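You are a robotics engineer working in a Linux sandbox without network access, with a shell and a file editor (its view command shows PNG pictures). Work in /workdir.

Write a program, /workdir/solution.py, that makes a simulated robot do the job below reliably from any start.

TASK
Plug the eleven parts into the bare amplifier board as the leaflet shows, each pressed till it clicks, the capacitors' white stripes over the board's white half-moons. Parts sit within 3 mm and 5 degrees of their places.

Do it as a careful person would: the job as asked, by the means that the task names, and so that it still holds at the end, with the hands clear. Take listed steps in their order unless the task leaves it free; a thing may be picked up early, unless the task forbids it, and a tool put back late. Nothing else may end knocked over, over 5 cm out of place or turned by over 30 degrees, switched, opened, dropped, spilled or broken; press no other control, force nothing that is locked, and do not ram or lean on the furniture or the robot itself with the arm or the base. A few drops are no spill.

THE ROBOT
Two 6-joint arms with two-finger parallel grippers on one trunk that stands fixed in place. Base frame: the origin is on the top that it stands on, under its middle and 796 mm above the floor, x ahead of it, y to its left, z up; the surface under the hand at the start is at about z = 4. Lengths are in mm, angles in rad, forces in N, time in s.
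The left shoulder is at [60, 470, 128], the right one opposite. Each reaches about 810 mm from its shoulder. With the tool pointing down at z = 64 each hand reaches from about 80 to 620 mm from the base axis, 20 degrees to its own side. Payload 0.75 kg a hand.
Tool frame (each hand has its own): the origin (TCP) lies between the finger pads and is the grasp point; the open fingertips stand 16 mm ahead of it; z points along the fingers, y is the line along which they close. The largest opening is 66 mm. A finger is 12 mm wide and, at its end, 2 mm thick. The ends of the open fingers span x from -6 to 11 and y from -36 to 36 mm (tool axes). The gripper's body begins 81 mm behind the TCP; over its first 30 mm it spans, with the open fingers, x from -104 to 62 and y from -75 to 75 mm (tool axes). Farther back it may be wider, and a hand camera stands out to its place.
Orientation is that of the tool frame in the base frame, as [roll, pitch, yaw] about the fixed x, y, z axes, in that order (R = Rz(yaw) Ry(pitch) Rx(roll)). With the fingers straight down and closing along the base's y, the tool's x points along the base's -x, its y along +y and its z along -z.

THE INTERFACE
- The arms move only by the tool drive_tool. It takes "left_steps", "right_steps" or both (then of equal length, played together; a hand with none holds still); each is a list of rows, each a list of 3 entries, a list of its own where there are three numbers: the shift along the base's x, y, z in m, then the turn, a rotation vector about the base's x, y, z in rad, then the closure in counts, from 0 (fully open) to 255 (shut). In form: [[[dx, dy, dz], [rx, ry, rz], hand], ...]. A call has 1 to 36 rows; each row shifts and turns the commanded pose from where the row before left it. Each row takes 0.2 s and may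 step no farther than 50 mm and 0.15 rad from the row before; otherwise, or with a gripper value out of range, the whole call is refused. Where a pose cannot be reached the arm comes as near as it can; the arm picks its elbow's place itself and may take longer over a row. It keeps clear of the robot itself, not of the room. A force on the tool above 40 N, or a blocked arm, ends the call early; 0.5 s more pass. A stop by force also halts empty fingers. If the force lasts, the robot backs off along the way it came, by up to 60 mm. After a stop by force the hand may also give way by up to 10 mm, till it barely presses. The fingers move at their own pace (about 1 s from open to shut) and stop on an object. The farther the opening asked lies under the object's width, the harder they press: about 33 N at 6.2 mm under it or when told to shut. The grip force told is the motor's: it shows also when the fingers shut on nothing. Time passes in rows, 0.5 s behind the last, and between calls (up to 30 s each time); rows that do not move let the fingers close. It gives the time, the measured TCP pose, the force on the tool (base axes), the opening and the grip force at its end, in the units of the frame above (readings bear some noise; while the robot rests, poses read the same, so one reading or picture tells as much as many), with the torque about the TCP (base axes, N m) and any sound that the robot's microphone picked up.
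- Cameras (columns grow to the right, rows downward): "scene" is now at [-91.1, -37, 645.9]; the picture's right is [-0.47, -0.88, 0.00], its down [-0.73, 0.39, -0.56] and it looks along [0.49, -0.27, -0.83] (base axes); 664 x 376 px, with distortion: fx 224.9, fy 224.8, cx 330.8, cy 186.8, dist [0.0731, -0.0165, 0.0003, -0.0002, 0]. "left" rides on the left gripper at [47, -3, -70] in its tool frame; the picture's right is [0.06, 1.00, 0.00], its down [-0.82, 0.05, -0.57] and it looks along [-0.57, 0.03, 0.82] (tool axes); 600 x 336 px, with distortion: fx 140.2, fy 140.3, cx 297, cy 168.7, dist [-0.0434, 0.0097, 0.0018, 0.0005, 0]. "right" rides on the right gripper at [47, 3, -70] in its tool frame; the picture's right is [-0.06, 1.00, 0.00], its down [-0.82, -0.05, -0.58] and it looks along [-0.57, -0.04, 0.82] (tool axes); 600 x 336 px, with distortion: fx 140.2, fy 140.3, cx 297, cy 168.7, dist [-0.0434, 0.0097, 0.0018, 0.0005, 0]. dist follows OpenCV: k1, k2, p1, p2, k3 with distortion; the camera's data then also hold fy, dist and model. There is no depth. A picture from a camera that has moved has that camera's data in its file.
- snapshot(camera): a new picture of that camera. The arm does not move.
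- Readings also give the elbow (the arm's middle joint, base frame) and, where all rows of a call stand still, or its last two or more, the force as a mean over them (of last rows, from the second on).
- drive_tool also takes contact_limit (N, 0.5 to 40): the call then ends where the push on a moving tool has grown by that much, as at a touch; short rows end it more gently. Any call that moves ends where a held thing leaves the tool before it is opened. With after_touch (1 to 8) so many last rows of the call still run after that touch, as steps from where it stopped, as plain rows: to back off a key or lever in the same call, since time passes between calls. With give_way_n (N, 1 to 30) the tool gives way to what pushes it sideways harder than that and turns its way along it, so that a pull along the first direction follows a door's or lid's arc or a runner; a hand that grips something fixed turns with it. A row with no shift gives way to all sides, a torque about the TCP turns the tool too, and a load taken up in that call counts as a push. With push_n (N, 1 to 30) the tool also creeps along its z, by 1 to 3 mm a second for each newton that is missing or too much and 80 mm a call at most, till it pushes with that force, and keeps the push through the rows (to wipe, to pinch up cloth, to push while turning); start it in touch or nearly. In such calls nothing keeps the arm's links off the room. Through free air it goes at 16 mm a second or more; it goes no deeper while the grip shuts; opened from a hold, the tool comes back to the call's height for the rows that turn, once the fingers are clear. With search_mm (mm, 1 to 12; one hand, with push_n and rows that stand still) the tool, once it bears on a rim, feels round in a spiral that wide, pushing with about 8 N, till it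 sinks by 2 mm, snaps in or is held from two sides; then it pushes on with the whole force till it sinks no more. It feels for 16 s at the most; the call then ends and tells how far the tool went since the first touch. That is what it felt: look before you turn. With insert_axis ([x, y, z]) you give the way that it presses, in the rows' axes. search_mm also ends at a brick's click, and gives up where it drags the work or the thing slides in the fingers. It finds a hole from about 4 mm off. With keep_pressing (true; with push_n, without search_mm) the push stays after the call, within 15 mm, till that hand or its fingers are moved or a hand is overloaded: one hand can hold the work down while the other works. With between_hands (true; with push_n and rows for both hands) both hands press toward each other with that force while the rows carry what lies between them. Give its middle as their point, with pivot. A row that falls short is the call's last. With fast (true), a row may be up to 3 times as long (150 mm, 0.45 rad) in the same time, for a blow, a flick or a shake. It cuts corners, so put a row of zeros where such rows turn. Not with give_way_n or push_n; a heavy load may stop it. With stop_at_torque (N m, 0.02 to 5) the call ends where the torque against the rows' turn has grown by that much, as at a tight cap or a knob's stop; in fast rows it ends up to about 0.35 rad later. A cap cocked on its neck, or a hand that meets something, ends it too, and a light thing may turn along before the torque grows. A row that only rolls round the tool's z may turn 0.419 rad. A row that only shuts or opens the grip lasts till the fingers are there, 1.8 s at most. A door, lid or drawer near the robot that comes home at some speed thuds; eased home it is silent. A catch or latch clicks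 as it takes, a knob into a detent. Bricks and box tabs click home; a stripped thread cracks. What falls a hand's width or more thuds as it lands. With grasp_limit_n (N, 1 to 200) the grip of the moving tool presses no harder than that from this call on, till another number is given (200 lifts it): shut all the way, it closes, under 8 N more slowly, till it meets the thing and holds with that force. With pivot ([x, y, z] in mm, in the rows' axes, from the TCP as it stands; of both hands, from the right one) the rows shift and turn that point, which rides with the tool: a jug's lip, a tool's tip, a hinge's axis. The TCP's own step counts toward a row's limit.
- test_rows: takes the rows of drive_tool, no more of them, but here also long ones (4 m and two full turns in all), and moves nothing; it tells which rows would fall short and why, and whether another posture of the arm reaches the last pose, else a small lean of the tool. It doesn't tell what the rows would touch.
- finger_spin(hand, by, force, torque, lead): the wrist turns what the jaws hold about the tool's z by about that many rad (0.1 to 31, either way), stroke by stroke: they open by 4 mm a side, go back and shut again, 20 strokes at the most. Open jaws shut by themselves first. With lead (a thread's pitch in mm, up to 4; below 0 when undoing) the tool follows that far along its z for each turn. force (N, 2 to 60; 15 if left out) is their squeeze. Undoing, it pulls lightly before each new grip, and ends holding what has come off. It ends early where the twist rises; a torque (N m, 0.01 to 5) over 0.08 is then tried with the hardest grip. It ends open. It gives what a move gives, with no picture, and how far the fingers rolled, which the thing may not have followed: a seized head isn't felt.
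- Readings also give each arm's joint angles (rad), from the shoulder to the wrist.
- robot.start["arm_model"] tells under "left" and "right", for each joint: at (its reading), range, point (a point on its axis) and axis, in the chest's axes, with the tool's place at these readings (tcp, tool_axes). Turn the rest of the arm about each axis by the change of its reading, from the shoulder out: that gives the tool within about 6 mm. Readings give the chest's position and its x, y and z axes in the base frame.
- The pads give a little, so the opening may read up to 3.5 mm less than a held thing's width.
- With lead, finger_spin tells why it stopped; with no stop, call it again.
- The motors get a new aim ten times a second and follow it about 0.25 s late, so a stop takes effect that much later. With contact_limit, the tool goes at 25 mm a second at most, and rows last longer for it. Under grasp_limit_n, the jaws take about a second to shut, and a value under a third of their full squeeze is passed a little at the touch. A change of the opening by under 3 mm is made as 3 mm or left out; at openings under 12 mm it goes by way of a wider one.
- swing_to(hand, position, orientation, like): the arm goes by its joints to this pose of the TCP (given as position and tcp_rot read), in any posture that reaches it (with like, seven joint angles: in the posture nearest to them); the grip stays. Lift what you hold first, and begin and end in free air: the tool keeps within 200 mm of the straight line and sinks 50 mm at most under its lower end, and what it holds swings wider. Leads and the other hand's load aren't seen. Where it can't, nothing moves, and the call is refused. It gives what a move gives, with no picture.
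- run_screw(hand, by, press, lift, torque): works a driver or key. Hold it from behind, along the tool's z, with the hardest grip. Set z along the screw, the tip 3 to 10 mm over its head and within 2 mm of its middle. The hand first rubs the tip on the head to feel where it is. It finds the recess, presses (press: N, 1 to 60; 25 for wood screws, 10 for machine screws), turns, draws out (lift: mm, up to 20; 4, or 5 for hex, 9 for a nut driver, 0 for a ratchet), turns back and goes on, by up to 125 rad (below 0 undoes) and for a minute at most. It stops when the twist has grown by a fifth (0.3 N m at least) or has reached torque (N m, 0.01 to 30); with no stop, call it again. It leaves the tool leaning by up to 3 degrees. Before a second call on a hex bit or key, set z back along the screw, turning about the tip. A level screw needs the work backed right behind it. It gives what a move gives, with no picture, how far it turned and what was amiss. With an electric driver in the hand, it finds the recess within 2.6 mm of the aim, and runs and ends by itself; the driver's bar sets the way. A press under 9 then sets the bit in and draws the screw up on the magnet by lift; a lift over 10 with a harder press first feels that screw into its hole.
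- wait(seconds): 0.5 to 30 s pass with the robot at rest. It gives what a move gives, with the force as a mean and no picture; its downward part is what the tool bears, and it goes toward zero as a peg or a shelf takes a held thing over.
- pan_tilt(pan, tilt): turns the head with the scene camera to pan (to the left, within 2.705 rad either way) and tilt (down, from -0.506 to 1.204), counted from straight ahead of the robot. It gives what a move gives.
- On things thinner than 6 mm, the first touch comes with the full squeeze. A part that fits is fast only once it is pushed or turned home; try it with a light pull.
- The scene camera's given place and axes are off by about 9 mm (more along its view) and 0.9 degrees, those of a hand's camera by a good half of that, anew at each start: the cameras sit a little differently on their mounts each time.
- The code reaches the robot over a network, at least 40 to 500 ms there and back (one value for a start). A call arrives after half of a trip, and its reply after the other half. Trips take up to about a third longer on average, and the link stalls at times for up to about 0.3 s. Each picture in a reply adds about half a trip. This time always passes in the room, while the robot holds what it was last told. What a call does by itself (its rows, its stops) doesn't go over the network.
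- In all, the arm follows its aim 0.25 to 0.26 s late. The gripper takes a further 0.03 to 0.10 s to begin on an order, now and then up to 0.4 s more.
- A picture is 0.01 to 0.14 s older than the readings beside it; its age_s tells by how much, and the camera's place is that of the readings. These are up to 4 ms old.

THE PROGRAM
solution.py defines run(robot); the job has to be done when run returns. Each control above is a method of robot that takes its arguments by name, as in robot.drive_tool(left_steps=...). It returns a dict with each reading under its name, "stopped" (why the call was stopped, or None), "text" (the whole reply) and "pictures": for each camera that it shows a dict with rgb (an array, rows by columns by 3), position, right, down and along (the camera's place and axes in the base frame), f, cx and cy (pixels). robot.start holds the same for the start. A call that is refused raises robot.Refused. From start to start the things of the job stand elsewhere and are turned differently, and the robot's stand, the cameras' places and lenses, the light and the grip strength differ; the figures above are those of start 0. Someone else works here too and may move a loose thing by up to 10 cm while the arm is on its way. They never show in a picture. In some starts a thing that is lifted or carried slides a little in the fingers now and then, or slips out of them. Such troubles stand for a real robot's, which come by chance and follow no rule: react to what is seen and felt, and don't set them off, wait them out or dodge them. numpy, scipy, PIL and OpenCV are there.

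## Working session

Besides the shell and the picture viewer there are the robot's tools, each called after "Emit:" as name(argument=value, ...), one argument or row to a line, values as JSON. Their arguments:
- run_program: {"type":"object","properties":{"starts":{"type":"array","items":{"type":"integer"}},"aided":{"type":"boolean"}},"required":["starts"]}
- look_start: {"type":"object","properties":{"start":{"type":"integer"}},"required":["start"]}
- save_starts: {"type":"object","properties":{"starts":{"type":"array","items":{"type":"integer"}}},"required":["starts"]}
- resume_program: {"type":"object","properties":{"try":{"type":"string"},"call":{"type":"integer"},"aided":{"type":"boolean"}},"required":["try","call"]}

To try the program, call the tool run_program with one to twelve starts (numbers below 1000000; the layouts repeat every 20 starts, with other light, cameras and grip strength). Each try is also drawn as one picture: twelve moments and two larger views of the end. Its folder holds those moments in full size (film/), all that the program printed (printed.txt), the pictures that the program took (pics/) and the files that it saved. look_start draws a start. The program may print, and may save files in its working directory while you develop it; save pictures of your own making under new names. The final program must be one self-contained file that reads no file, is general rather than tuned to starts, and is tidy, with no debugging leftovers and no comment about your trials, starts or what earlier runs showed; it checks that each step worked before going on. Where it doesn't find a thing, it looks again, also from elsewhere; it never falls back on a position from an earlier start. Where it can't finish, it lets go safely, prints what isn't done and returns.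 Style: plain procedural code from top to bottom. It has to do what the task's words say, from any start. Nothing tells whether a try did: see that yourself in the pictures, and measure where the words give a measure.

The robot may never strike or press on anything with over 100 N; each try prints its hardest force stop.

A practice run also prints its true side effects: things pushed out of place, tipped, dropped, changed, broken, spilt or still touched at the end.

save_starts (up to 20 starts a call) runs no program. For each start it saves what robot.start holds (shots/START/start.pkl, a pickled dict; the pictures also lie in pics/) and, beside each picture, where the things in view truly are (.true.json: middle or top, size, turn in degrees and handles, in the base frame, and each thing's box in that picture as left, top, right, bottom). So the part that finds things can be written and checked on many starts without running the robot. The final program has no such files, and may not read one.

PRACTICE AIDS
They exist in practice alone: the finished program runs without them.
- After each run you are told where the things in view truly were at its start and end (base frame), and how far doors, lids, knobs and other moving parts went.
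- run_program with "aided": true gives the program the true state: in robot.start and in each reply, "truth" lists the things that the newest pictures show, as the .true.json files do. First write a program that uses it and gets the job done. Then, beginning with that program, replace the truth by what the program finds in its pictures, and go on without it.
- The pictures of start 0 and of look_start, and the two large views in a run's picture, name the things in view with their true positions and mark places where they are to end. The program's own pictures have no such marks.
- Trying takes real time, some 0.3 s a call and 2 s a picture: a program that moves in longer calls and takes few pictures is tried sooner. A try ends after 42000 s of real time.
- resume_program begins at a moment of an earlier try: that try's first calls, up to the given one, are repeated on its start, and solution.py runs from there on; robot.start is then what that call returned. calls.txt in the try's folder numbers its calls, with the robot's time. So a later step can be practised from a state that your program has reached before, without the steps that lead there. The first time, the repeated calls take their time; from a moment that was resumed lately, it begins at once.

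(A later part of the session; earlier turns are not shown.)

```bash
cd /workdir && cat src/10_base.py src/20_move.py
```

```text
"""Plugs the eleven parts into the amplifier board, in the order of the leaflet.

Lengths are in mm, poses are 4x4 matrices, and the world frame is the robot's base frame.
"""
import heapq
import itertools

import cv2
import numpy as np
from scipy.ndimage import map_coordinates
from scipy.spatial import ConvexHull
from scipy.spatial.transform import Rotation

HANDS = ('left', 'right')
ARM = {'left': {}, 'right': {}}
WORLD = {}


# ---------------------------------------------------------------- geometry

def pose(position=(0, 0, 0), turn=(0, 0, 0)):
    """The pose with this position and rotation vector."""
    matrix = np.eye(4)
    matrix[:3, :3] = cv2.Rodrigues(np.array(turn, float))[0]
    matrix[:3, 3] = position
    return matrix


def shift(x=0.0, y=0.0, z=0.0):
    matrix = np.eye(4)
    matrix[:3, 3] = x, y, z
    return matrix


def turn(axis, degrees):
    return pose(turn=np.eye(3)['xyz'.index(axis)] * np.radians(degrees))


def inverse(matrix):
    result = np.eye(4)
    result[:3, :3] = matrix[:3, :3].T
    result[:3, 3] = -matrix[:3, :3].T @ matrix[:3, 3]
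    return result


def twist(matrix):
    """Position and rotation vector of a pose."""
    return np.r_[matrix[:3, 3], Rotation.from_matrix(matrix[:3, :3]).as_rotvec()]


def nudge(values):
    return pose(values[:3], values[3:6])


def apply(matrix, points):
    return np.asarray(points, float) @ matrix[:3, :3].T + matrix[:3, 3]


def blend(first, second, share):
    """The pose this share of the way from the first to the second."""
    return first @ nudge(twist(inverse(first) @ second) * share)


def heading(matrix):
    return np.degrees(np.arctan2(matrix[1, 0], matrix[0, 0]))


def corners(xs, ys, zs):
    return np.array(list(itertools.product(xs, ys, zs)), float)


def fit(residuals, start, rounds):
    """Gauss-Newton on unknowns that are scaled to about one."""
    values = np.array(start, float)
    for _ in range(rounds):
        misfit = residuals(values)
        slopes = np.array([residuals(values + step) - misfit for step in np.eye(len(values)) * 1e-3]).T * 1e3
        weights = 1 / np.sqrt(1 + (misfit / 3) ** 2)
        values -= np.linalg.lstsq(slopes * weights[:, None], misfit * weights, rcond=None)[0]
    return values


# ---------------------------------------------------------------- the arms' kinematics

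SIDE = {'left': 1, 'right': -1}
DOWN = turn('y', 180)
JOINT_AXES = (2, 1, 1, 2, 1, 2)
LINKS = np.array([[0, 0, 0], [0, 0, 0], [59.55, 0, 300], [0, 0, 200], [0, 0, 100], [0, 0, 95]])
TOOL_LENGTH = 104.7
JOINT_LOW = np.array([-2.9, -1.7, 0.42, -2.9, 0.2, -2.9])
JOINT_HIGH = np.array([2.9, 1.15, 2.9, 2.9, 2.12, 2.9])
# How far each joint stays behind its aim by friction (unloaded, and more by load), and how far it droops by load.
JOINT_PLAY = np.array([[1.9, 3, 4, 2.5, 3, 3.2], [0, 11.5, 4.5, 0, 0, 0]]) / 1000
JOINT_DROOP = np.array([0, 21.5, 8, 7, 5, 0]) / 1000
JOINT_STIFFNESS = np.array([200, 270, 227, 200, 200, 200]) * 1000  # N mm a rad
# Expected size of an arm's errors: joint zeros, shoulder pose, finger pose, and sag of the two wrist joints.
ARM_ERRORS = np.r_[[0.025] * 6, [2.0] * 3, [0.005] * 3, [0.7] * 3, [0.005] * 3, [0.004] * 2]


def shoulder(hand):
    return shift(60, 470 * SIDE[hand], 128)


def forward(hand, joints):
    """The tool's pose as the motors read it."""
    matrix = shoulder(hand)
    for link, axis, angle in zip(LINKS, JOINT_AXES, joints):
        step = shift(*link)
        a, b = (axis + 1) % 3, (axis + 2) % 3
        step[a, a] = step[b, b] = np.cos(angle)
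        step[b, a] = np.sin(angle)
        step[a, b] = -step[b, a]
        matrix = matrix @ step
    return matrix @ shift(z=TOOL_LENGTH)


def backward(hand, poses):
    """The joint angles (elbow up) for one pose or an array of poses; NaN out of reach."""
    wrist = poses[..., :3, 3] - (LINKS[5, 2] + TOOL_LENGTH) * poses[..., :3, 2] - shoulder(hand)[:3, 3]
    upper, lower = np.linalg.norm(LINKS[2]), LINKS[3, 2] + LINKS[4, 2]
    kink = np.arctan2(LINKS[2, 0], LINKS[2, 2])
    span = np.linalg.norm(wrist, axis=-1)
    span = np.where((span < upper + lower) & (span > 50), span, np.nan)
    waist = np.arctan2(wrist[..., 1], wrist[..., 0])
    lift = np.arccos(wrist[..., 2] / span) - np.arccos((upper**2 + span**2 - lower**2) / (2 * upper * span)) - kink
    elbow = np.arccos((span**2 - upper**2 - lower**2) / (2 * upper * lower)) + kink
    cw, sw, cp, sp = np.cos(waist), np.sin(waist), np.cos(lift + elbow), np.sin(lift + elbow)
    forearm = np.stack([np.stack([cw * cp, sw * cp, -sp], -1), np.stack([-sw, cw, 0 * sw], -1),
                        np.stack([cw * sp, sw * sp, cp], -1)], -2)
    m = forearm @ poses[..., :3, :3]
    return np.stack([waist, lift, elbow, np.arctan2(m[..., 1, 2], m[..., 0, 2]),
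                     np.arccos(np.clip(m[..., 2, 2], -1, 1)), np.arctan2(m[..., 2, 1], -m[..., 2, 0])], -1)


def loads(joints):
    """The pull of the arm's weight on each joint, up to about one."""
    lift, pitch, roll, bend = joints[..., 1], joints[..., 1] + joints[..., 2], joints[..., 3], joints[..., 4]
    elbow = np.sin(pitch) + 0.35 * (np.sin(pitch) * np.cos(bend) + np.cos(pitch) * np.cos(roll) * np.sin(bend))
    forearm = -np.sin(pitch) * np.sin(roll) * np.sin(bend)
    wrist = np.sin(pitch) * np.cos(roll) * np.cos(bend) + np.cos(pitch) * np.sin(bend)
    return np.stack([0 * lift, 0.7 * np.sin(lift + 0.2) + elbow / 2, elbow, forearm, wrist, 0 * lift], -1)


def sag(joints, errors):
    """How far the joints truly stand from their readings."""
    return errors[:6] + loads(joints) * [0, 0, 0, errors[18], errors[19], 0]


def mounting(hand, errors):
    return shoulder(hand) @ nudge(errors[6:12]) @ inverse(shoulder(hand))


def tool_pose(hand, joints=None, errors=None):
    """Where the fingers truly are."""
    joints = ARM[hand]['joints'] if joints is None else joints
    errors = ARM[hand]['errors'] if errors is None else errors
    return mounting(hand, errors) @ forward(hand, joints + sag(joints, errors)) @ nudge(errors[12:18])


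def joints_for(hand, poses):
    """The readings at which the fingers truly have these poses."""
    errors = ARM[hand]['errors']
    joints = backward(hand, inverse(mounting(hand, errors)) @ poses @ inverse(nudge(errors[12:18])))
    return joints - sag(joints, errors)


def reachable(joints, margin=0.0):
    return np.all((joints > JOINT_LOW + margin) & (joints < JOINT_HIGH - margin), axis=-1)


# ---------------------------------------------------------------- the gripper's shape

TIP = np.array([3.4, 0, 16])
WIDEST = 66.0
# Sections through one finger: z, x from and to, and y from and to (counted from half the opening).
FINGER = np.array([[16, -1.4, 8.2, 0, 2.1], [-22, -15.4, 16.1, 4, 18.3], [-45, -24, 26, 6.3, 29], [-60, -30, 27, 7, 33]])
# Boxes round the rail, the mount on the far side, the camera and the wrist.
GRIPPER_BOXES = (((-32, 32), (-77, 77), (-110, -78)), ((-106, -30), (-27, 27), (-135, -100)),
                 ((34, 65), (-16, 16), (-94, -63)), ((-40, 40), (-42, 42), (-230, -110)))


def finger_section(section, opening, side):
    z, x0, x1, y0, y1 = section
    return corners((x0, x1), (side * (opening / 2 + y0), side * (opening / 2 + y1)), [z])


def finger_points(opening):
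    """Points on the surface of both fingers."""
    points = []
    for z in (16, 13, 10, 6, 1, -5, -13, -22, -33, -45, -60):
        x0, x1, y0, y1 = (np.interp(-z, -FINGER[:, 0], FINGER[:, k]) for k in range(1, 5))
        ys = opening / 2 + np.array([y0, y1])
        points.append(corners(np.linspace(x0, x1, 3 if z > 0 else 4), np.r_[ys, -ys], [z]))
    return np.concatenate(points)


def body_points():
    grids = [[np.linspace(low, high, 2 + int((high - low) / step)) for (low, high), step in zip(box, (20, 20, 70))]
             for box in GRIPPER_BOXES]
    return np.concatenate([corners(*grid) for grid in grids])


BODY_POINTS = body_points()


# ---------------------------------------------------------------- moving

DRIFT_LIMIT = 6  # moving calls after which the motors' aim is set anew


def listen(reply):
    """Counts the clicks of parts that go home and of parts that come out."""
    for sound in ('snap', 'pop'):
        WORLD[sound + 's'] += sound in str(reply.get('heard'))
    return reply


def read(reply):
    """Takes over the readings of a reply."""
    for hand in HANDS:
        matrix = pose(reply[hand + '_position'], Rotation.from_euler('xyz', reply[hand + '_tcp_rot']).as_rotvec())
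        ARM[hand].update(joints=backward(hand, matrix), opening=reply[hand + '_opening'])
    return listen(reply)


def swing(hand, aim):
    """Sends the motors' aim straight to these joint angles, which also undoes the drift that rows leave in it."""
    goal, mirror, robot = forward(hand, aim), -SIDE[hand], WORLD['robot']
    like = np.insert(aim * [mirror, 1, 1, mirror, 1, mirror], 2, 0)
    try:
        reply = read(robot.swing_to(hand=hand, position=goal[:3, 3].tolist(), like=like.tolist(),
                                    orientation=Rotation.from_matrix(goal[:3, :3]).as_euler('xyz').tolist()))
    except robot.Refused:
        return
    ARM[hand].update(aim=aim, sides=np.zeros(6), drift=0)
    take_note(hand, reply)


def take_note(hand, reply):
    """Notes where a move was stopped, and where the held part was lost on the way."""
    arm = ARM[hand]
    if reply['stopped']:
        arm.update(aim=arm['joints'].copy(), sides=np.zeros(6), drift=DRIFT_LIMIT)
    if arm['held'] is not None and (arm['opening'] < 7 or 'left the tool' in str(reply['stopped'])):
        arm['held'], WORLD['stale'] = None, True


def drive(hand, aims, speed=40.0, rest=1):
    """Sends the motors' aim through these joint angles, at so many mm a row, and rests for some rows.

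    Like the moves that build on it, it tells whether it ran to its end.
    """
    arm = ARM[hand]
    rows, last = [], forward(hand, arm['aim'])
    for aim in (aim for aim in aims if np.isfinite(aim).all()):
        change = aim - arm['aim']
        length = np.linalg.norm(forward(hand, aim)[:3, 3] - last[:3, 3])
        count = int(max(length / speed, np.linalg.norm(change) / min(0.12, speed / 200))) + 1
        while True:
            poses = [last] + [forward(hand, arm['aim'] + change * (k + 1) / count) for k in range(count)]
            steps = [(b[:3, 3] - a[:3, 3], twist(b @ inverse(a))[3:]) for a, b in zip(poses, poses[1:])]
            if all(np.linalg.norm(move) < 49 and np.linalg.norm(spin) < 0.147 for move, spin in steps):
                break
            count += 1
        rows += [[(move / 1000).tolist(), spin.tolist(), arm['closure']] for move, spin in steps]
        arm['aim'], last = aim, poses[-1]
    arm['drift'] += len(rows) > 0
    rows += [[[0, 0, 0], [0, 0, 0], arm['closure']]] * rest
    for first in range(0, len(rows), 36):
        reply = read(WORLD['robot'].drive_tool(**{hand + '_steps': rows[first:first + 36]}))
        take_note(hand, reply)
        if reply['stopped']:
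            return False
    return True


def play(joints):
    return JOINT_PLAY[0] + JOINT_PLAY[1] * abs(loads(joints))


def motor_aim(joints, sides):
    """The aim at which the joints come to rest at these angles, when they turn to these sides."""
    return joints - JOINT_DROOP * loads(joints) + sides * play(joints)


def follow(hand, path, speed=40.0, rest=1):
    """Takes the joints through a path."""
    arm = ARM[hand]
    aims, last = [], arm['joints']
    for joints in filter(reachable, path):
        sides = np.where(abs(joints - last) > 0.0004, np.sign(joints - last), arm['sides'])
        if speed < 30 and np.any(sides != arm['sides']):
            aims.append(motor_aim(last, sides))
        aims.append(motor_aim(joints, sides))
        arm['sides'], last = sides, joints
    return drive(hand, aims, speed, rest)


def line(hand, goal, start=None):
    """Joint angles along the straight way to a pose."""
    start = tool_pose(hand) if start is None else start
    step = twist(inverse(start) @ goal)
    count = int(max(np.linalg.norm(step[:3]) / 20, np.linalg.norm(step[3:]) / 0.1)) + 1
    return joints_for(hand, np.array([blend(start, goal, (k + 1) / count) for k in range(count)]))


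def lower(hand, goal, height, depth):
    """Takes the tool to a height over a pose, and lowers it through that pose to a depth under it.

    Each joint is first turned back past its play, so that it comes from the same side every time.
    """
    if tool_pose(hand)[2, 3] > goal[2, 3] + height + 10:
        follow(hand, line(hand, shift(z=height + 4) @ goal), 10, rest=0)
    high, near, deep = joints_for(hand, np.array([shift(z=z) @ goal for z in (height + 2, height, -depth)]))
    sides = ARM[hand]['sides'] = np.where(deep > near - 0.0002, 1, -1)
    back = motor_aim(high - 0.003 * sides, -sides)
    return drive(hand, [back, back, motor_aim(near, sides), motor_aim(deep, sides)], 4.5)


def bear(hand, point, force, twisted=0.0):
    """Has a point of the tool push straight down with a force, twisted about the vertical by so many degrees.

    With no force the joints go slack where they are.
    """
    tool, joints = tool_pose(hand), ARM[hand]['joints']
    spot = apply(tool, point)
    if twisted:
        joints = joints + joints_for(hand, shift(*spot) @ turn('z', twisted) @ shift(*-spot) @ tool) - joints_for(hand, tool)
    heights = np.array([apply(tool_pose(hand, joints + step), point)[2] for step in np.eye(7, 6) * 1e-4])
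    wind = force * (heights[6] - heights[:6]) * 1e4 / JOINT_STIFFNESS
    sides = ARM[hand]['sides'] = np.clip(wind / play(joints), -1, 1)
    return drive(hand, [motor_aim(joints, sides) + wind], 6)


def set_opening(hand, opening):
    ARM[hand]['closure'] = int(round(np.clip(255 * (1 - opening / WIDEST), 0, 255)))
    return drive(hand, [])


# ---------------------------------------------------------------- keeping clear

CELL = 1.5
MAP_ORIGIN = np.array([0.0, -660.0])
MAP_SHAPE = (440, 880)


def cells(points):
    return (np.asarray(points)[..., :2] - MAP_ORIGIN) / CELL


def raise_map(heights, points):
    """Enters a convex thing into a height map."""
    outline = cv2.convexHull(np.round(cells(points)[:, ::-1] * 16).astype(np.int32))
    mask = cv2.fillConvexPoly(np.zeros(MAP_SHAPE, np.uint8), outline, 1, shift=4) > 0
    heights[mask] = np.maximum(heights[mask], points[:, 2].max())


def headroom(heights, poses, points):
    """The least height of the points over the map, for one pose or an array of poses."""
    world = (poses[..., :3, :3] @ points.T + poses[..., :3, 3:]).astype(np.float32)
    rows = np.clip((world[..., 0, :] - MAP_ORIGIN[0]) / CELL + 0.5, 0, MAP_SHAPE[0] - 1).astype(int)
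    columns = np.clip((world[..., 1, :] - MAP_ORIGIN[1]) / CELL + 0.5, 0, MAP_SHAPE[1] - 1).astype(int)
    return (world[..., 2, :] - heights[rows, columns]).min(-1)


def widened(heights, margin):
    size = 2 * int(round(abs(margin) / CELL)) + 1
    return (cv2.dilate if margin > 0 else cv2.erode)(heights, cv2.getStructuringElement(cv2.MORPH_ELLIPSE, (size, size)))


def hand_points(hand):
    """Points on the gripper and on what it holds."""
    points = [finger_points(ARM[hand]['opening']), BODY_POINTS]
    part = ARM[hand]['held']
    if part is not None:
        points.append(apply(part['in hand'], part['shape']['hull']))
    return np.concatenate(points)


def route(hand, goal):
    """A path of joint angles to a pose that keeps well above everything, or None."""
    heights, points = widened(height_map(), 10), hand_points(hand)
    start, best = tool_pose(hand), None
    for lift, back in ((0, 0), (25, 0), (50, 0), (80, 0), (50, 50), (80, 50), (80, 110), (130, 110)):
        level = min(start[2, 3], goal[2, 3]) + lift
        raised = [shift(-back, 0, max(0, level - end[2, 3])) @ end for end in (start, goal)]
        stops = [joints_for(hand, end) for end in raised]
        if not reachable(np.array(stops)).all():
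            continue
        count = int(np.abs(stops[1] - stops[0]).max() / 0.04) + 2
        between = np.array([tool_pose(hand, joints) for joints in np.linspace(*stops, count)])
        room = headroom(heights, between, points).min()
        path = list(line(hand, raised[0])) if np.abs(raised[0] - start).max() > 1 else []
        path += [stops[1]] + (list(line(hand, goal, raised[1])) if np.abs(raised[1] - goal).max() > 1 else [])
        if np.isfinite(path).all() and (best is None or room > best[0]):
            best = room, path
            if room > 12:
                break
    return best[1] if best is not None and best[0] > 4 else None


def travel(hand, goal):
    """Goes to a pose through free air, by way of the parking pose if need be; tells whether it got there."""
    path = route(hand, goal)
    if path is None and not np.array_equal(goal, parking_pose(hand)) and park(hand):
        path = route(hand, goal)
    if path is None or not follow(hand, path, rest=2):
        return False
    if ARM[hand]['drift'] >= DRIFT_LIMIT or abs(ARM[hand]['joints'] - path[-1]).max() > 0.03:
        swing(hand, ARM[hand]['aim'])
    return True


def over(hand, goal, least):
    """The pose over a goal, by so many mm at least, at which the hand is clear of everything."""
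    needed = 14 - headroom(widened(height_map(), 10), goal, hand_points(hand))
    options = [shift(z=height) @ goal for height in np.linspace(max(needed, least), least, 5)]
    return next((option for option in options if reachable(joints_for(hand, option), 0.02)), options[-1])


def rise(hand, least=20.0):
    """Takes a hand straight up into free air."""
    follow(hand, line(hand, over(hand, tool_pose(hand), least)), 12)


def parking_pose(hand):
    return shift(210, 350 * SIDE[hand], 230) @ DOWN


def park(hand):
    return travel(hand, parking_pose(hand))
```

```bash
cd /workdir && cat src/65_handle.py
```

```text
# ---------------------------------------------------------------- taking parts

def holding(hand):
    return ARM[hand]['held'] is not None


def roomy_opening(part, tool, width):
    """The widest opening, up to well over a part's width, that leaves the fingers clear at a pose."""
    heights = widened(height_map(part), 3)
    return width + next((room for room in (16, 11) if headroom(heights, tool, finger_points(width + room)) > 1), GRIP_ROOM)


def clamped(form, in_hand):
    """Where the fingers have a part once they have shut on it."""
    if abs(in_hand[1, 2]) > 0.7:
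        ends = apply(in_hand, form['hull'])[:, 1]
        return shift(y=-(ends.min() + ends.max()) / 2) @ in_hand
    across = in_hand[1, :3] * (1, 1, 0)
    if not form['round']:
        across *= abs(across) == abs(across).max()
    square = pose(turn=np.cross(in_hand[:3, :3] @ across / np.linalg.norm(across), (0, 1, 0)))
    in_hand = shift(*CONTACT) @ square @ shift(*-CONTACT) @ in_hand
    in_hand[1, 3] = 0
    return in_hand


def measure_grip(hand, view, leaning=False):
    """Corrects the held part's pose in the fingers from a picture.

    One picture tells its height and lean poorly. So the height stays as it was where the part last bore on something,
    and the lean changes only where that is asked for and fits plainly better.
    """
    part = ARM[hand]['held']
    form, frame = part['shape'], turn('y', np.degrees(np.arctan2(part['plumb'][0], part['plumb'][2])))
    prior = inverse(frame) @ clamped(form, part['in hand'])
    close = dict(view, camera=inverse(frame) @ ARM[hand]['eye'])
    pieces = [patch(close, apply(prior, form['middle']), np.linalg.norm(form['size']) / 2 + 14, shade=0.35)]
    rolling = np.r_[0, 0, 0, abs(prior[:3, 2]) * 0.1 * (form['kind'] in STRIPED and not part['straight'])]
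    pivot = apply(inverse(frame), CONTACT)

    def best_fit(xs, leans, spreads):
        starts = [pose(pivot + (x, 0, 0), (0, lean, 0)) @ shift(*-pivot) @ prior for x, lean in itertools.product(xs, leans)]
        starts.sort(key=lambda start: compare(pieces[0], form, start, 0.7)[0] @ (-1, 1, 0))
        fits = [match(pieces, form, prior, rolling + spreads, (1, 0.5, 0.5, 0, 0), start, 0.2) for start in starts[:2]]
        placed, verdict = max(fits, key=lambda entry: entry[1] @ (1, -1, 0))
        return placed, verdict[1] / max(verdict[2], 1)

    placed, misfit = best_fit((-4, -2, 0, 2, 4), [0], (2, 0.2, 0.02, 0.002, 0.001, 0.002))
    if leaning:
        leant, less = best_fit((-3, 0, 3), (-0.2, 0, 0.2), (3, 0.2, 0.02, 0.002, 0.15, 0.002))
        if less < 0.8 * misfit and difference(form, placed, leant)[1] > 0.07:
            placed = leant
    part['in hand'] = frame @ placed


def settle(hand, goal, height, depth=0.0):
    """Lowers the tool to a pose, again with a corrected aim while it misses; tells whether it got near.

    With a depth it aims so far under the pose, to set something down.
    """
    correction, part = np.zeros(3), ARM[hand]['held']
    for gain in (0.7, 0.5, 0.4, 0.3):
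        if not lower(hand, shift(*correction) @ goal, height, depth) or ARM[hand]['held'] is not part:
            return False
        miss = apply(tool_pose(hand), CONTACT) - apply(goal, CONTACT)
        if np.hypot(*miss[:2]) < 1.5 and (depth or abs(miss[2]) < 1.5):
            break
        correction -= gain * np.clip(miss, -3, 3) * (1, 1, not depth)
    return np.linalg.norm(miss) < 3 + depth


def approach(part, hand, goal):
    """Brings the open fingers round a part, by way of two looks at it; tells whether they got there."""
    form, fingers = part['shape'], finger_points(ARM[hand]['opening'])
    clear = max(apply(part['pose'], form['hull'])[:, 2].max() - apply(goal, fingers)[:, 2].min(),
                -headroom(widened(height_map(), 3), goal, fingers))
    if not travel(hand, over(hand, goal, clear + 20)):
        return False
    for height in (clear + 6, None):
        before = part['pose'] @ shift(*form['middle'])
        if not refit(part, [look(hand)]):
            return False
        yaw = twist(part['pose'] @ inverse(before))[5]
        goal = pose(middle_of(part), (0, 0, yaw)) @ shift(*-before[:3, 3]) @ goal
        if height is not None:
            follow(hand, line(hand, shift(z=height) @ goal), 12)
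    return settle(hand, goal, clear + 1)


def pick(part, hand, grasp, width):
    """Takes a part by a grasp and lifts it; tells whether the hand holds it."""
    form = part['shape']
    call_up(hand)
    set_opening(hand, roomy_opening(part, part['pose'] @ grasp, width))
    if approach(part, hand, part['pose'] @ grasp):
        placed, stands = part['pose'], [stand for stand in WORLD['stands'] if lies_on(stand, middle_of(part))]
        part['straight'] = part['straight'] and upright(placed) and len(stands) > 0
        if part['straight'] and form['round']:
            placed = placed @ turn('z', (heading(inverse(placed) @ stands[0]['pose']) + 90) % 180 - 90)
        set_opening(hand, 0)
        if abs(ARM[hand]['opening'] + PAD_GIVE - width) < (3.5 if abs(grasp[2, 1]) > 0.7 else 1.7):
            part.update({'in hand': clamped(form, inverse(tool_pose(hand)) @ placed), 'plumb': tool_pose(hand)[2, :3],
                         'pose': None, 'site': None, 'failed': [], 'inspected': False})
            ARM[hand]['held'] = part
            rise(hand)
            return holding(hand)
        set_opening(hand, max(width, ARM[hand]['opening']) + GRIP_ROOM)
    part['failed'].append((hand, grasp))
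    part['sure'] = False
    rise(hand)
    return False


# ---------------------------------------------------------------- placing parts

POKES = 7
POKE_FORCE = 10
# Pins that stick at the mouth of their holes get these pushes, each with a twist in degrees.
WRIGGLES = ((14, 0), (15, 2), (15, -2), (16, 4), (16, -4), (17, 6.5), (17, -6.5), (21, 0))
PRESS_FORCES = (16, 21, 26, 30, 34, 42)


def let_go(hand):
    """Opens the fingers without a load on them, and lifts the hand clear."""
    part = ARM[hand]['held']
    bear(hand, CONTACT, 0)
    part['pose'], ARM[hand]['held'] = tool_pose(hand) @ part['in hand'], None
    width = ARM[hand]['opening'] + PAD_GIVE
    set_opening(hand, min(roomy_opening(part, tool_pose(hand), width), width + 11))
    rise(hand)


def set_aside(hand):
    """Lays the held part on a free spot of the table, whichever way it is held."""
    part = ARM[hand]['held']
    for spot in sorted(table_spots(widened(height_map(), 12)), key=lambda spot: -spot[1] * SIDE[hand]):
        goal = shift(*spot) @ DOWN
        goal[2, 3] += spot[2] - apply(goal, hand_points(hand))[:, 2].min()
        if holding(hand) and travel(hand, over(hand, goal, 20)):
            lower(hand, goal, 3, 4)
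            break
    if holding(hand):
        let_go(hand)
    part.update(sure=False, straight=False)


def tool_at(hand, place, offset=np.eye(4)):
    return place_pose(place) @ offset @ inverse(ARM[hand]['held']['in hand'])


def clearance(hand, place):
    """The height of the held part's pins over the top of a place."""
    return apply(tool_pose(hand) @ ARM[hand]['held']['in hand'], (0, 0, -PIN_LENGTH))[2] - place_pose(place)[2, 3]


def sight(hand, place, reach):
    """Measures the grip and the place in a new picture; tells whether the place was found."""
    view = look(hand)
    measure_grip(hand, view)
    if place['kind'] == 'board':
        return track_board(view, reach)
    return place['kind'] == 'table' or track_stand(place['stand'], view, place_pose(place)[:3, 3])


def hover(hand, place):
    return travel(hand, over(hand, tool_at(hand, place), 30)) and holding(hand)


def push(hand, place, force, twisted=0.0):
    """Pushes the held part down; gives how far it sank."""
    part, before = ARM[hand]['held'], clearance(hand, place)
    bear(hand, part['in hand'][:3, 3], force, twisted)
    return before - clearance(hand, place) if holding(hand) else 0.0


def poke(hand, place, offset, height=2.5):
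    """Sets the held part's pins down at an offset (x, y and yaw) from a place. Gives the offset at which they came down."""
    part = ARM[hand]['held']
    lower(hand, tool_at(hand, place, pose((*offset[:2], PIN_LENGTH), (0, 0, offset[2]))), height, 1)
    landed = inverse(place_pose(place)) @ tool_pose(hand) @ part['in hand']
    if holding(hand):
        push(hand, place, POKE_FORCE)
    return np.r_[apply(landed, (0, 0, -PIN_LENGTH))[:2], np.radians(heading(landed))]


def chances(form, place, misses, softness):
    """How likely the pins are to go in where they miss their place by so much in x, y and yaw."""
    across = abs(misses[..., 0]) + abs(misses[..., 2]) * form['tips'][1, 1]
    distance = np.hypot(across, misses[..., 1]) if place['kind'] == 'board' else across - 0.4
    return 0.45 - 0.45 * np.tanh((distance - 0.9) / softness)


def touch_off(hand, place):
    """Sets the pins down beside their place, which tells how far they stand out of the hand. Gives the miss, or None.

    A height that is far from the one expected is tried again on the other side.
    """
    part, heights = ARM[hand]['held'], widened(height_map(), 1.5)
    points = np.r_[finger_points(ARM[hand]['opening']), apply(part['in hand'], part['shape']['body'])]
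    reach, touches = 4.2 if place['kind'] == 'board' else 5.5, []
    for aside in sorted((reach, -reach), key=lambda x: -headroom(heights, tool_at(hand, place, shift(x)), points)):
        miss = poke(hand, place, (aside, 0, 0), 4) - (aside, 0, 0)
        for _ in range(3):
            if not holding(hand) or clearance(hand, place) > -1.3 or push(hand, place, POKE_FORCE) < 0.7:
                break
        if not holding(hand):
            return None
        touches.append((clearance(hand, place), miss, tool_pose(hand)))
        if abs(touches[-1][0]) < 2.2:
            break
    excess, miss, tool = min(touches, key=lambda touch: abs(touch[0]))
    if not -5.5 < excess < 14:
        return None
    part.update({'in hand': inverse(tool) @ shift(z=-excess) @ tool @ part['in hand'], 'plumb': tool[2, :3]})
    return miss


def wriggle(hand, place, rim):
    """Works pins that have caught their holes further in; tells whether they went in."""
    snaps, angle = WORLD['snaps'], 0
    for force, twisted in WRIGGLES:
        sank, angle = push(hand, place, force, twisted - angle), twisted
        while holding(hand) and WORLD['snaps'] == snaps and sank > 0.5 and clearance(hand, place) > rim - 2.8:
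            sank = push(hand, place, force)
        if not holding(hand) or clearance(hand, place) < rim - 2.8:
            break
    return holding(hand) and clearance(hand, place) < rim - 2.2


def feel_in(hand, place):
    """Pokes the held part's pins at their holes or slot till they sink in; tells whether they did.

    Each poke goes where the holes most likely are, given the spots at which the pins have met the rim.
    """
    part, snaps, on_board = ARM[hand]['held'], WORLD['snaps'], place['kind'] == 'board'
    miss = touch_off(hand, place)
    if miss is None or WORLD['snaps'] > snaps:
        return WORLD['snaps'] > snaps
    sight(hand, place, 3)
    rims, correction = [0.0], -0.5 * miss
    spreads = 0.5 if on_board else 1.2, 0.5, 0.04 if part['shape']['round'] and not part['straight'] else 0.01
    spots = np.random.default_rng(0).standard_t(3, (1500, 3)) * spreads
    weights = np.ones(len(spots))
    for _ in range(POKES):
        target = spots[np.argmax(chances(part['shape'], place, spots[:300, None] - spots, 0.7) @ weights)]
        landed = poke(hand, place, target + correction)
        if not holding(hand):
            return False
        sunk = np.median(rims) - clearance(hand, place)
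        if sunk > (2.8 if on_board else 1.6) or (on_board and sunk > 0.55 and wriggle(hand, place, np.median(rims))):
            return True
        if not holding(hand):
            return False
        rims += [clearance(hand, place)] * (sunk < 0.55)
        weights *= 1 - chances(part['shape'], place, landed - spots, 0.3) * (1 if sunk < 0.55 else 0.5)
        correction += (target - landed) * max(1 / (len(rims) + 1), 0.2)
    return False


def press(hand, point, forces, lowest):
    """Pushes a point of the tool down till there is a click, harder each time that it stalls, but not under a level."""
    snaps = WORLD['snaps']
    for force in forces:
        for _ in range(4):
            before = apply(tool_pose(hand), point)[2]
            if WORLD['snaps'] > snaps or before < lowest or not bear(hand, point, force):
                return
            if before - apply(tool_pose(hand), point)[2] < 0.6:
                break


def put(hand, place):
    """Brings the held part to a place and lets go of it there; tells whether that was done."""
    part, snaps, pops = ARM[hand]['held'], WORLD['snaps'], WORLD['pops']
    on_board, standing = place['kind'] == 'board', place['kind'] in ('board', 'slot')
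    if not hover(hand, place):
        return False
    if not sight(hand, place, 12) and not (on_board and locate_board(hand) and holding(hand) and hover(hand, place)):
        WORLD['stale'] = True
        return False
    down = feel_in(hand, place) if standing else settle(hand, tool_at(hand, place), 3, 4)
    if down and standing and WORLD['snaps'] == snaps:
        press(hand, part['in hand'][:3, 3], PRESS_FORCES[:4] if on_board else [7], place_pose(place)[2, 3] - 1.5)
    if not (down and holding(hand)):
        rise(hand)
        if holding(hand):
            measure_grip(hand, look(hand), standing)
        return False
    let_go(hand)
    part.update(site=place.get('site'), fast=WORLD['snaps'] - snaps > WORLD['pops'] - pops, sure=standing)
    if on_board:
        part['pose'] = place_pose(place)
    elif standing:
        part['sure'] = refit(part, [look(hand)])
    return True


def press_on_top(part):
    """Presses a part that stands in its holes with the fingertips; tells whether it clicked.

    Where the fingertips meet nothing, the part counts as lost.
    """
    hand, top, snaps = 'right', shift(z=part['shape']['size'][2]), WORLD['snaps']
    tools = np.array([attitude(yaw, pitch) @ shift(*-TIP) for yaw, pitch in itertools.product(range(-180, 180, 30), (0, -12, 12))])
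    goals = part['pose'] @ top @ tools
    tool = tools[np.argmin(awkwardness(hand, goals) + crowding(goals, np.zeros(len(goals)), clearance_maps(part)) + 10 * goals[:, 2, 2])]
    call_up(hand)
    set_opening(hand, 4)
    if not travel(hand, over(hand, part['pose'] @ top @ tool, 25)):
        return False
    track_board(look(hand), 12)
    seated = part['pose'] @ top
    settle(hand, shift(z=7) @ seated @ tool, 3)
    for level in (3.5, 1, -1.5, -4):
        follow(hand, line(hand, shift(z=level) @ seated @ tool), 4.5)
        height = apply(tool_pose(hand), TIP)[2] - seated[2, 3]
        if height > level + 1.3:
            break
    if -2.5 < height < 8:
        press(hand, TIP, PRESS_FORCES, seated[2, 3] - 2.5)
    else:
        part.update(pose=None, site=None, fast=False)
        WORLD['stale'] = True
    rise(hand)
    return WORLD['snaps'] > snaps
```

```bash
cd /workdir && cat src/70_main.py src/60_plan.py devlog.py build.sh
```

```text
# ---------------------------------------------------------------- the job

# The parts that are easiest to make out come first, so that they are not taken for others.
KINDS = ('terminal', 'terminal', 'relay', 'relay', 'transformer', 'film capacitor', 'choke', 'blue capacitor',
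         'tall capacitor', 'tall capacitor', 'cooler')
TRIES = 12


def start_up(robot):
    """Parks both arms out of the scene camera's way."""
    WORLD.clear()
    WORLD.update(robot=robot, stands=[], snaps=0, pops=0, rounds=0, stale=False)
    WORLD['parts'] = [{'shape': SHAPES[kind], 'pose': None, 'site': None, 'fast': False, 'straight': True, 'inspected': False,
                       'failed': []} for kind in KINDS]
    for hand in HANDS:
        ARM[hand] = {'errors': np.zeros(len(ARM_ERRORS)), 'eye': CAMERA_MOUNTS[hand], 'tint': np.ones(3, np.float32),
                     'closure': 0, 'held': None, 'sides': np.zeros(6), 'drift': DRIFT_LIMIT}
    read(robot.start)
    for hand in HANDS:
        ARM[hand]['aim'] = ARM[hand]['joints'].copy()
        swing(hand, backward(hand, parking_pose(hand)))


def explore():
    """Calibrates the arms and finds everything on the bench; tells whether that worked."""
    rough = WORLD['board'] = WORLD['bench'] = find_board()
    if rough is None:
        return False
    sightings, views = [], []
    for hand in ('right', 'left'):
        WORLD['leaflet'] = WORLD['bench'] @ shift(LEAFLET_FOOT - 10, 0, MAT_TOP)
        WORLD['heights'] = bench_map([])
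        call_up(hand)
        taken = calibrate_hand(hand, sightings, rough)
        if taken is None:
            return False
        taken += survey(hand)
        ARM[hand]['tint'] = tint(taken)
        views += taken
    take_stock([place_view(view) for view in views])
    return True


def choose(site):
    """The part to take for a site and the plan for it, or None. A part that lies on the board comes first."""
    loose = [part for part in WORLD['parts'] if part['shape']['kind'] == SITES[site][0] and not part['fast']]
    for part in loose:
        if part['pose'] is not None and not (part['sure'] and (upright(part['pose']) or part['inspected'])):
            inspect(part)
    choices = [(part, plan(part, site)) for part in loose if part['pose'] is not None]
    return min((choice for choice in choices if np.isfinite(choice[1]['cost'])), default=None,
               key=lambda choice: choice[1]['cost'] - 10 * lies_on(fixtures()[0], middle_of(choice[0])))


def deliver(hand, places):
    """Puts the held part down at the best place that will take it."""
    part = ARM[hand]['held']
    measure_grip(hand, look(hand))
    for _ in range(4):
        place = destination(hand, part, places)
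        if place is None or put(hand, place) or not holding(hand):
            break
        for other in places:
            other['remaining'] += 0.6 * (np.linalg.norm(place_pose(other)[:3, 3] - place_pose(place)[:3, 3]) < 10)
    if holding(hand):
        set_aside(hand)


def fill(site):
    """Plugs a part into a site; tells whether it clicked in."""
    searches = 0
    for _ in range(TRIES):
        if WORLD['stale']:
            look_round()
        choice = choose(site)
        if choice is None:
            searches += 1
            if searches > 3:
                break
            WORLD['stale'] = True
            continue
        part, way = choice
        if pick(part, way['hand'], way['grasp'], way['width']):
            deliver(way['hand'], way['places'])
            if part['site'] == site and not part['fast']:
                part['fast'] = press_on_top(part) or (part['site'] == site and press_on_top(part))
            if part['fast']:
                return True
    return False


def press_again():
    """Presses the plugged parts, the latest first, for as long as one that was heard to come out has not clicked again."""
    plugged = sorted((part for part in WORLD['parts'] if part['fast']), key=lambda part: -part['site'])
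    for part in plugged:
        if WORLD['snaps'] - WORLD['pops'] < sum(other['fast'] for other in plugged):
            press_on_top(part)


def open_sites():
    return [site for site in range(len(SITES)) if not any(part['fast'] and part['site'] == site for part in WORLD['parts'])]


def free_hands():
    """Lays down what the hands hold and takes them up into free air."""
    for hand in HANDS:
        rise(hand)
        if holding(hand):
            set_aside(hand)
    WORLD['stale'] = True


def run(robot):
    start_up(robot)
    if not explore():
        print('Not done: the board was not made out, so no part is plugged in.')
        return
    for _ in range(2):
        for site in open_sites():
            try:
                fill(site)
                press_again()
            except (robot.Refused, ValueError, cv2.error) as trouble:
                print('Broke off at a', SITES[site][0], '-', trouble)
                free_hands()
    for hand in HANDS:
        park(hand)
    if open_sites():
        print('Not done. Not plugged in:', ', '.join(SITES[site][0] for site in open_sites()))


# ---------------------------------------------------------------- planning grasps and regrasps

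CONTACT = np.array([3.4, 0, 12])
GRIP_ROOM = 6.0
PAD_GIVE = 1.2


def roll_of(form, placed):
    """The turn about its axis by which a lying round part is off a flat side, in degrees."""
    return np.degrees(np.arctan2(placed[2, 1], placed[2, 0])) if form['round'] and abs(placed[2, 2]) < 0.7 else 0.0


def grasps(form, placed):
    """The tool's poses in a part's frame, with the width gripped and the drawback of each."""
    depth, width, height = form['size']
    azimuths = np.arange(0, 360, 22.5 if form['round'] else 90)
    spins = np.array([turn('z', roll_of(form, placed) + azimuth) for azimuth in azimuths])
    levels = [(level, 0.02 * max(level - 10, 0) + 0.1 * (level > height - 5)) for level in np.linspace(min(height / 2, 10), height - 4, 3)]
    asides = (0, -1.7, 1.7) if form['round'] else (0, -1.7, 1.7, -3.4, 3.4)
    rows = [(shift(aside, 0, level) @ turn('y', angle), drawback + 0.01 * aside**2, 0)
            for (level, drawback), aside, angle in itertools.product(levels, asides, range(0, 360, 15))]
    rows += [(shift(0, 0, (height - PIN_LENGTH) / 2) @ turn('x', side) @ turn('z', skew) @ shift(aside, 0, up) @ turn('y', angle),
              0.8 + 0.05 * aside**2 + 0.1 * up + 0.04 * abs(skew), 1)
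             for side, skew, aside, up, angle in itertools.product((90, -90), (0, -12, 12, -22, 22), (0, -1.7, 1.7), (0, 1.5),
                                                                   range(-30, 31, 15))]
    frames, drawbacks, endwise = (np.array(column) for column in zip(*rows))
    widths = np.where(endwise, height + PIN_LENGTH, np.where(azimuths % 180 == 0, width, depth)[:, None])
    tools = spins[:, None] @ frames @ DOWN @ shift(*-CONTACT)
    return tools.reshape(-1, 4, 4), widths.ravel(), np.tile(drawbacks, len(spins))


def clearance_maps(part):
    heights = height_map(part)
    return {margin: widened(heights, margin) for margin in (-3, -1.5, 0, 1.5, 3, 6, 12)}


def crowding(tools, widths, maps):
    """The drawback of having the gripper at these poses, from how near it comes to things."""
    costs = np.full(len(tools), np.inf)
    for margin, room, cost in ((3, 3, 1.0), (6, 6, 0.25), (12, 11, 0.0)):
        chosen = np.flatnonzero(np.isfinite(costs) | (margin == 3))
        costs[chosen[headroom(maps[margin], tools[chosen], BODY_POINTS) > room]] = cost
    for width in np.unique(widths):
        chosen = np.flatnonzero((widths == width) & np.isfinite(costs))
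        extra = np.full(len(tools), np.inf)
        for margin, room, cost in ((-3, -1, 5.0), (-1.5, 0, 2.5), (0, 0.5, 1.0), (1.5, 1, 0.35), (3, 1.5, 0.1), (6, 3, 0.0)):
            chosen = chosen[headroom(maps[margin], tools[chosen], finger_points(width + GRIP_ROOM)) > room]
            extra[chosen] = cost
        costs += np.where(widths == width, extra, 0)
    return costs


def awkwardness(hand, tools):
    """The drawback of an arm's posture at these poses."""
    joints = joints_for(hand, tools)
    stretch = np.maximum(0, 0.9 - joints[:, 2]) + np.maximum(0, 0.7 - joints[:, 4])
    costs = 0.6 * stretch + 0.02 * joints[:, 3] ** 2 + 0.01 * joints[:, 5] ** 2
    return np.where(reachable(joints, 0.07) & reachable(joints_for(hand, shift(z=45) @ tools), 0.04), costs, np.inf)


def ratings(placed, on_board, tools, widths, maps):
    """The cost of holding a part at a pose by each of these grasps, for each hand."""
    tools = placed @ tools
    leans = np.degrees(np.arccos(np.clip(-tools[:, 2, 2], -1, 1)))
    chosen = np.flatnonzero((leans < 54) & (abs(tools[:, 2, 1]) < 0.42))
    costs = np.full((2, len(tools)), np.inf)
    costs[:, chosen] = [awkwardness(hand, tools[chosen]) for hand in HANDS]
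    chosen = np.flatnonzero(np.isfinite(costs).any(0))
    costs[:, chosen] += 0.5 + (2.5 if on_board else 0.15) * (leans[chosen] / 45) ** 2 + 2 * tools[chosen, 2, 1] ** 2 \
        + crowding(tools[chosen], widths[chosen], maps)
    return costs


def place_pose(place):
    """The pose of a part at a place, which goes with the board or with its stand."""
    return (place['stand']['pose'] if 'stand' in place else WORLD['board' if place['kind'] == 'board' else 'bench']) @ place['local']


def board_places(part, site):
    return [{'kind': 'board', 'site': site, 'local': shift(*SITES[site][1:3]) @ turn('z', angle), 'cost': 0.0}
            for angle in part['shape']['turns']]


def slot_places(part, maps):
    """The free places where a part can be stood in a slot."""
    limit = STAND_SIZE[1] - part['shape']['size'][1] / 2 - 5
    places = [{'kind': 'slot', 'stand': stand, 'local': shift(x, y) @ turn('z', angle), 'cost': 0.2 + abs(y) / 600}
              for stand, x, y, angle in itertools.product(WORLD['stands'], SLOTS, np.linspace(-limit, limit, 6), (0, 180))]
    return [place for place in places if headroom(maps[6], place_pose(place), part['shape']['body']) > -2]


def side_attitudes(part, yaws):
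    """The attitudes of a part on its side that suit its grasps."""
    return [turn('z', yaw) @ turn('y', 90) @ turn('z', roll - roll_of(part['shape'], part['pose']))
            for roll, yaw in itertools.product(range(0, 360, 90), yaws)]


def groove_places(part, maps):
    """The free places where a round part can be laid along a slot, which keeps it from rolling."""
    form = part['shape']
    places = [{'kind': 'groove', 'stand': stand, 'cost': 0.1,
               'local': shift(x, y, form['size'][0] / 2) @ lying @ shift(*-form['middle'])}
              for stand, x, y, lying in itertools.product(WORLD['stands'], SLOTS, (-45, 0, 45), side_attitudes(part, (90, -90)))]
    return [place for place in places if form['round'] and headroom(maps[6], place_pose(place), form['hull']) > -2]


def table_spots(heights):
    """Free spots on the table in front of the board, one on each side and one in the middle."""
    ring = np.c_[np.r_[arc(12, np.arange(0, 360, 45)), arc(26, np.arange(0, 360, 20))], np.zeros(26)]
    spots = []
    for ys in ((200, 160, 230), (120, 90, 60), (-110, -150, -70)):
        points = apply(WORLD['bench'], corners((-170, -200, -130), ys, [TABLE_TOP]))
        spots += [point for point in points if headroom(heights, shift(*point), ring) > -2][:1]
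    return spots


def table_places(part, maps):
    """Free places on the table where a part can be laid on a side."""
    form, places = part['shape'], []
    for point, lying in itertools.product(table_spots(maps[12]), side_attitudes(part, range(0, 360, 45))):
        tall = np.ptp(apply(lying, form['body'])[:, 2]) - form['size'].min()
        places.append({'kind': 'table', 'local': inverse(WORLD['bench']) @ laid(form, lying, point),
                       'cost': 0.01 * tall + 2 * form['round']})
    return places


def plan(part, site):
    """The cheapest way of a part to its site, by as many regrasps as it takes.

    Gives the hand and the grasp to begin with, and the places to choose from, each with the cost that remains from there.
    """
    maps = clearance_maps(part)
    tools, widths, drawbacks = grasps(part['shape'], part['pose'])
    start = ratings(part['pose'], False, tools, widths, maps) + drawbacks
    for hand, grasp in part['failed']:
        start[HANDS.index(hand)] += 1.5 * (np.linalg.norm(tools[:, :3, :3] - grasp[:3, :3], axis=(1, 2)) < 0.5)
    places, costs = [], []
    for more, enough in ((board_places(part, site), 2.3), (slot_places(part, maps), 3.3), (groove_places(part, maps), 6.0 * part['shape']['round']),
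                         (table_places(part, maps), np.inf)):
        places += more
        costs += [ratings(place_pose(place), place['kind'] == 'board', tools, widths, maps) for place in more]
        table = np.array(costs)
        final = np.array([place['kind'] == 'board' for place in places])
        remaining = np.where(final, 0, np.inf)
        for _ in range(4):
            onward = (table + remaining[:, None, None]).min(0)
            remaining = np.where(final, 0, (table + drawbacks + onward).min((1, 2)) + [place['cost'] for place in places])
        totals = start + (table + remaining[:, None, None]).min(0)
        if totals.min() < enough:
            break
    for place, cost in zip(places, remaining):
        place['remaining'] = cost
    side, index = np.unravel_index(np.argmin(totals), totals.shape)
    return {'cost': totals.min(), 'hand': HANDS[side], 'grasp': tools[index], 'width': widths[index], 'places': places}


def destination(hand, part, places):
    """The best of the places for a part as it is held, or None."""
    maps, tools, widths = clearance_maps(part), inverse(part['in hand'])[None], np.array([ARM[hand]['opening'] + PAD_GIVE])
    costs = [place['remaining'] + ratings(place_pose(place), place['kind'] == 'board', tools, widths, maps)[HANDS.index(hand), 0]
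             for place in places]
    return places[int(np.argmin(costs))] if np.isfinite(min(costs)) else None


import pickle, time, traceback, sys as _sys
CAP = 800
DEV = {'clock': 0, 'n': 0, 'depth': 0}
class Logged:
    def __init__(s,robot):
        s.r=robot; s.start=robot.start; s.Refused=robot.Refused; s.f=open('log.pkl','wb')
    def __getattr__(s,n):
        def call(**k):
            o=getattr(s.r,n)(**k); DEV['n']+=1; DEV['clock']=o.get('clock',DEV['clock']); DEV['last']=o
            pickle.dump((n,k,dict(o)),s.f); s.f.flush()
            h='left' if 'left_steps' in k else 'right'
            if DEV['clock']>CAP: raise KeyboardInterrupt
            if o.get('stopped') or o.get('heard'): note('   !!',h,o.get('heard'),str(o.get('stopped'))[:110],o.get('the %s tool went since the first touch'%h,''))
            elif 'search_mm' in k: note('   !! search ended',o.get('the %s tool went since the first touch'%h,''))
            return o
        return call
def note(*a):
    with open('trace.txt','a') as f: print('%3d %6.1f'%(DEV['n'],DEV['clock']),' '*DEV['depth'],*a,file=f)
def brief(x):
    if isinstance(x,np.ndarray) and x.shape==(4,4): return 'T%s/%d/%d'%(x[:3,3].round(1),np.degrees(np.arccos(np.clip(x[2,2],-1,1))),heading(x))
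    if isinstance(x,np.ndarray): return str(x.round(2)) if x.size<8 else 'arr'
    if isinstance(x,dict):
        if 'site' in x and 'shape' in x: return x['shape']['kind'][:5]+'@'+(brief(x['pose']) if x['pose'] is not None else 'None')+('' if x.get('sure') else '?')
        if 'remaining' in x: return x['kind']+brief(place_pose(x))
        if 'grasp' in x: return 'plan(%.2f %s w%.0f)'%(x['cost'],x['hand'],x['width'])
        if 'text' in x: return ''
        return 'view' if 'rgb' in x else 'dict'
    if isinstance(x,(list,tuple)): return '['+' '.join(brief(y) for y in x[:3])+']' if len(x)<4 else '[%d]'%len(x)
    if isinstance(x,(float,np.floating)): return '%.2f'%x
    return str(x)
def snap_state(tag):
    def slim(d): return {k:v for k,v in d.items() if k not in ('robot','rays','heights')}
    pickle.dump((tag,DEV['n'],{h:slim(ARM[h]) for h in HANDS},slim(WORLD),WORLD['heights'].astype(np.float16) if tag in('fill',) else None),DEV['states']); DEV['states'].flush()
def wrap(name,pre=False,extra=None,state=False):
    f=globals()[name]
    def g(*a,**k):
        if state: snap_state(name)
        if pre: note('>',name,*map(brief,a))
        before=extra(None,*a) if extra else None
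        DEV['depth']+=1
        try: r=f(*a,**k)
        except Exception:
            if name=='fill': note(traceback.format_exc())
            raise
        finally: DEV['depth']-=1
        note('<' if pre else '-',name,*(map(brief,a) if not pre else ()),'=',brief(r),extra([before],*a) if extra else '')
        return r
    globals()[name]=g
def delta(a,b): t=twist(b@inverse(a)); return '%s %s'%((b[:3,3]-a[:3,3]).round(1),np.degrees(t[3:]).round(1))
WORDS={'terminal':'terminal','relay':'relay','film capacitor':'film','choke':'choke','blue capacitor':'short blue','tall capacitor':'tall','cooler':'cooling','transformer':'transformer'}
def truth(part,T):
    try:
        tr=DEV['last'].get('truth')
        if not tr: return ''
        things=tr if isinstance(tr,list) else tr['things']
        for t in things:
            if 'bare amp' in t['name']: DEV['off']=np.array(t['centre'])+(0,0,9)-WORLD['board'][:3,3]
        mid=apply(T,(0,0,(part['shape']['size'][2]-6)/2))+DEV.get('off',0)
        c=[t for t in things if WORDS[part['shape']['kind']] in t['name']]
        if not c: return 'TR none'
        t=min(c,key=lambda t:np.linalg.norm(np.array(t['centre'])-mid))
        return 'TR d%s yaw %.0f (%.0f) tilt %s/%.0f'%((np.array(t['centre'])-mid).round(1),(t['yaw']+90-heading(T)+90)%180-90,t['yaw'],t['tilt'],np.degrees(np.arccos(np.clip(T[2,2],-1,1))))
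    except Exception as e: return 'TRERR '+repr(e)+str(tr)[:200]
def x_grip(b,h,*a):
    p=ARM[h]['held']
    return p['in hand'].copy() if b is None else delta(b[0],p['in hand'])+' op %.1f '%ARM[h]['opening']+DEV.get('verdict','')+' '+truth(p,tool_pose(h)@p['in hand'])
def x_refit(b,p,*a): return p['pose'].copy() if b is None else (delta(b[0],p['pose']) +truth(p,p['pose']) if p['pose'] is not None else '')+DEV.get('verdict','')
def x_board(b,*a): return WORLD['board'].copy() if b is None else delta(b[0],WORLD['board'])
def x_stand(b,s,*a): return s['pose'].copy() if b is None else delta(b[0],s['pose'])
def x_tool(b,h,point,*a):
    if b is None: return apply(tool_pose(h),point)
    return 'moved %s F %s yaw %.1f'%((apply(tool_pose(h),point)-b[0]).round(1),DEV['last'][h+'_force'],heading(tool_pose(h)))
def x_poke(b,h,place,off,*a):
    if b is None: return ARM[h]['held']
    T=tool_pose(h); Pl=place_pose(place); tx=(inverse(Pl)@T)[:2,0]
    return 'z %.1f F %s toolx %s'%((T@b[0]['in hand'])[2,3]-Pl[2,3],DEV['last'][h+'_force'],tx.round(1))
_lower=lower
def lower(h,goal,height,depth):
    r=_lower(h,goal,height,depth)
    if depth!=1 or ARM[h]['held'] is None: note('  lower miss',(apply(tool_pose(h),CONTACT)-apply(goal,CONTACT)).round(1),DEV['last'][h+'_force'])
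    return r
def x_open(b,h,*a): return '' if b is None else 'op %.1f'%ARM[h]['opening']
def x_part(b,p,*a): return '' if b is None else brief(p)+' merit %.2f'%p.get('merit',0)
def x_stock(b,*a): return '' if b is None else ''.join('\n           '+brief(p)+' %.2f'%p.get('merit',0) for p in WORLD['parts'] if not p['fast'])
_match=match
def match(*a,**k):
    r=_match(*a,**k); v=r[1]; DEV['verdict0']=DEV.get('verdict',''); DEV['verdict']=' g%.2f m%.2f n%d'%(v[0]/max(v[2],1),v[1]/max(v[2],1),v[2]); return r
_travel=travel
def travel(hand,goal,*a):
    r=_travel(hand,goal,*a)
    if not r: note('   travel failed',hand,brief(goal))
    return r
wrap('fill',True,state=True); wrap('pick',True,state=True); wrap('put',True,state=True); wrap('press_on_top',True); wrap('look_round',True,state=True); wrap('inspect',False,x_part,True); wrap('set_aside',True)
wrap('measure_grip',extra=x_grip,state=True); wrap('refit',extra=x_refit,state=True); wrap('track_board',extra=x_board,state=True); wrap('track_stand',extra=x_stand,state=True)
wrap('bear',extra=x_tool); wrap('wriggle'); wrap('poke',extra=x_poke); wrap('plan'); wrap('take_stock',extra=x_stock,state=True); wrap('set_opening',extra=x_open);  wrap('locate_board')
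job=run
def run(robot):
    np.set_printoptions(precision=2,suppress=True,linewidth=200)
    DEV['states']=open('states.pkl','wb'); t=time.process_time()
    try: job(Logged(robot))
    except KeyboardInterrupt: print('cap')
    except Exception: note(traceback.format_exc()); print(traceback.format_exc()[-300:])
    note('cpu',time.process_time()-t); print('fast',sum(p['fast'] for p in WORLD['parts']),int(DEV['clock']))
#!/bin/bash
# usage: build.sh [extra files]  (dev build)
cd /workdir; cat src/[0-8]*.py devlog.py "$@" > solution.py; python -m pyflakes solution.py 2>/dev/null; python -c "import solution"; cat src/[0-8]*.py > plain.py
```

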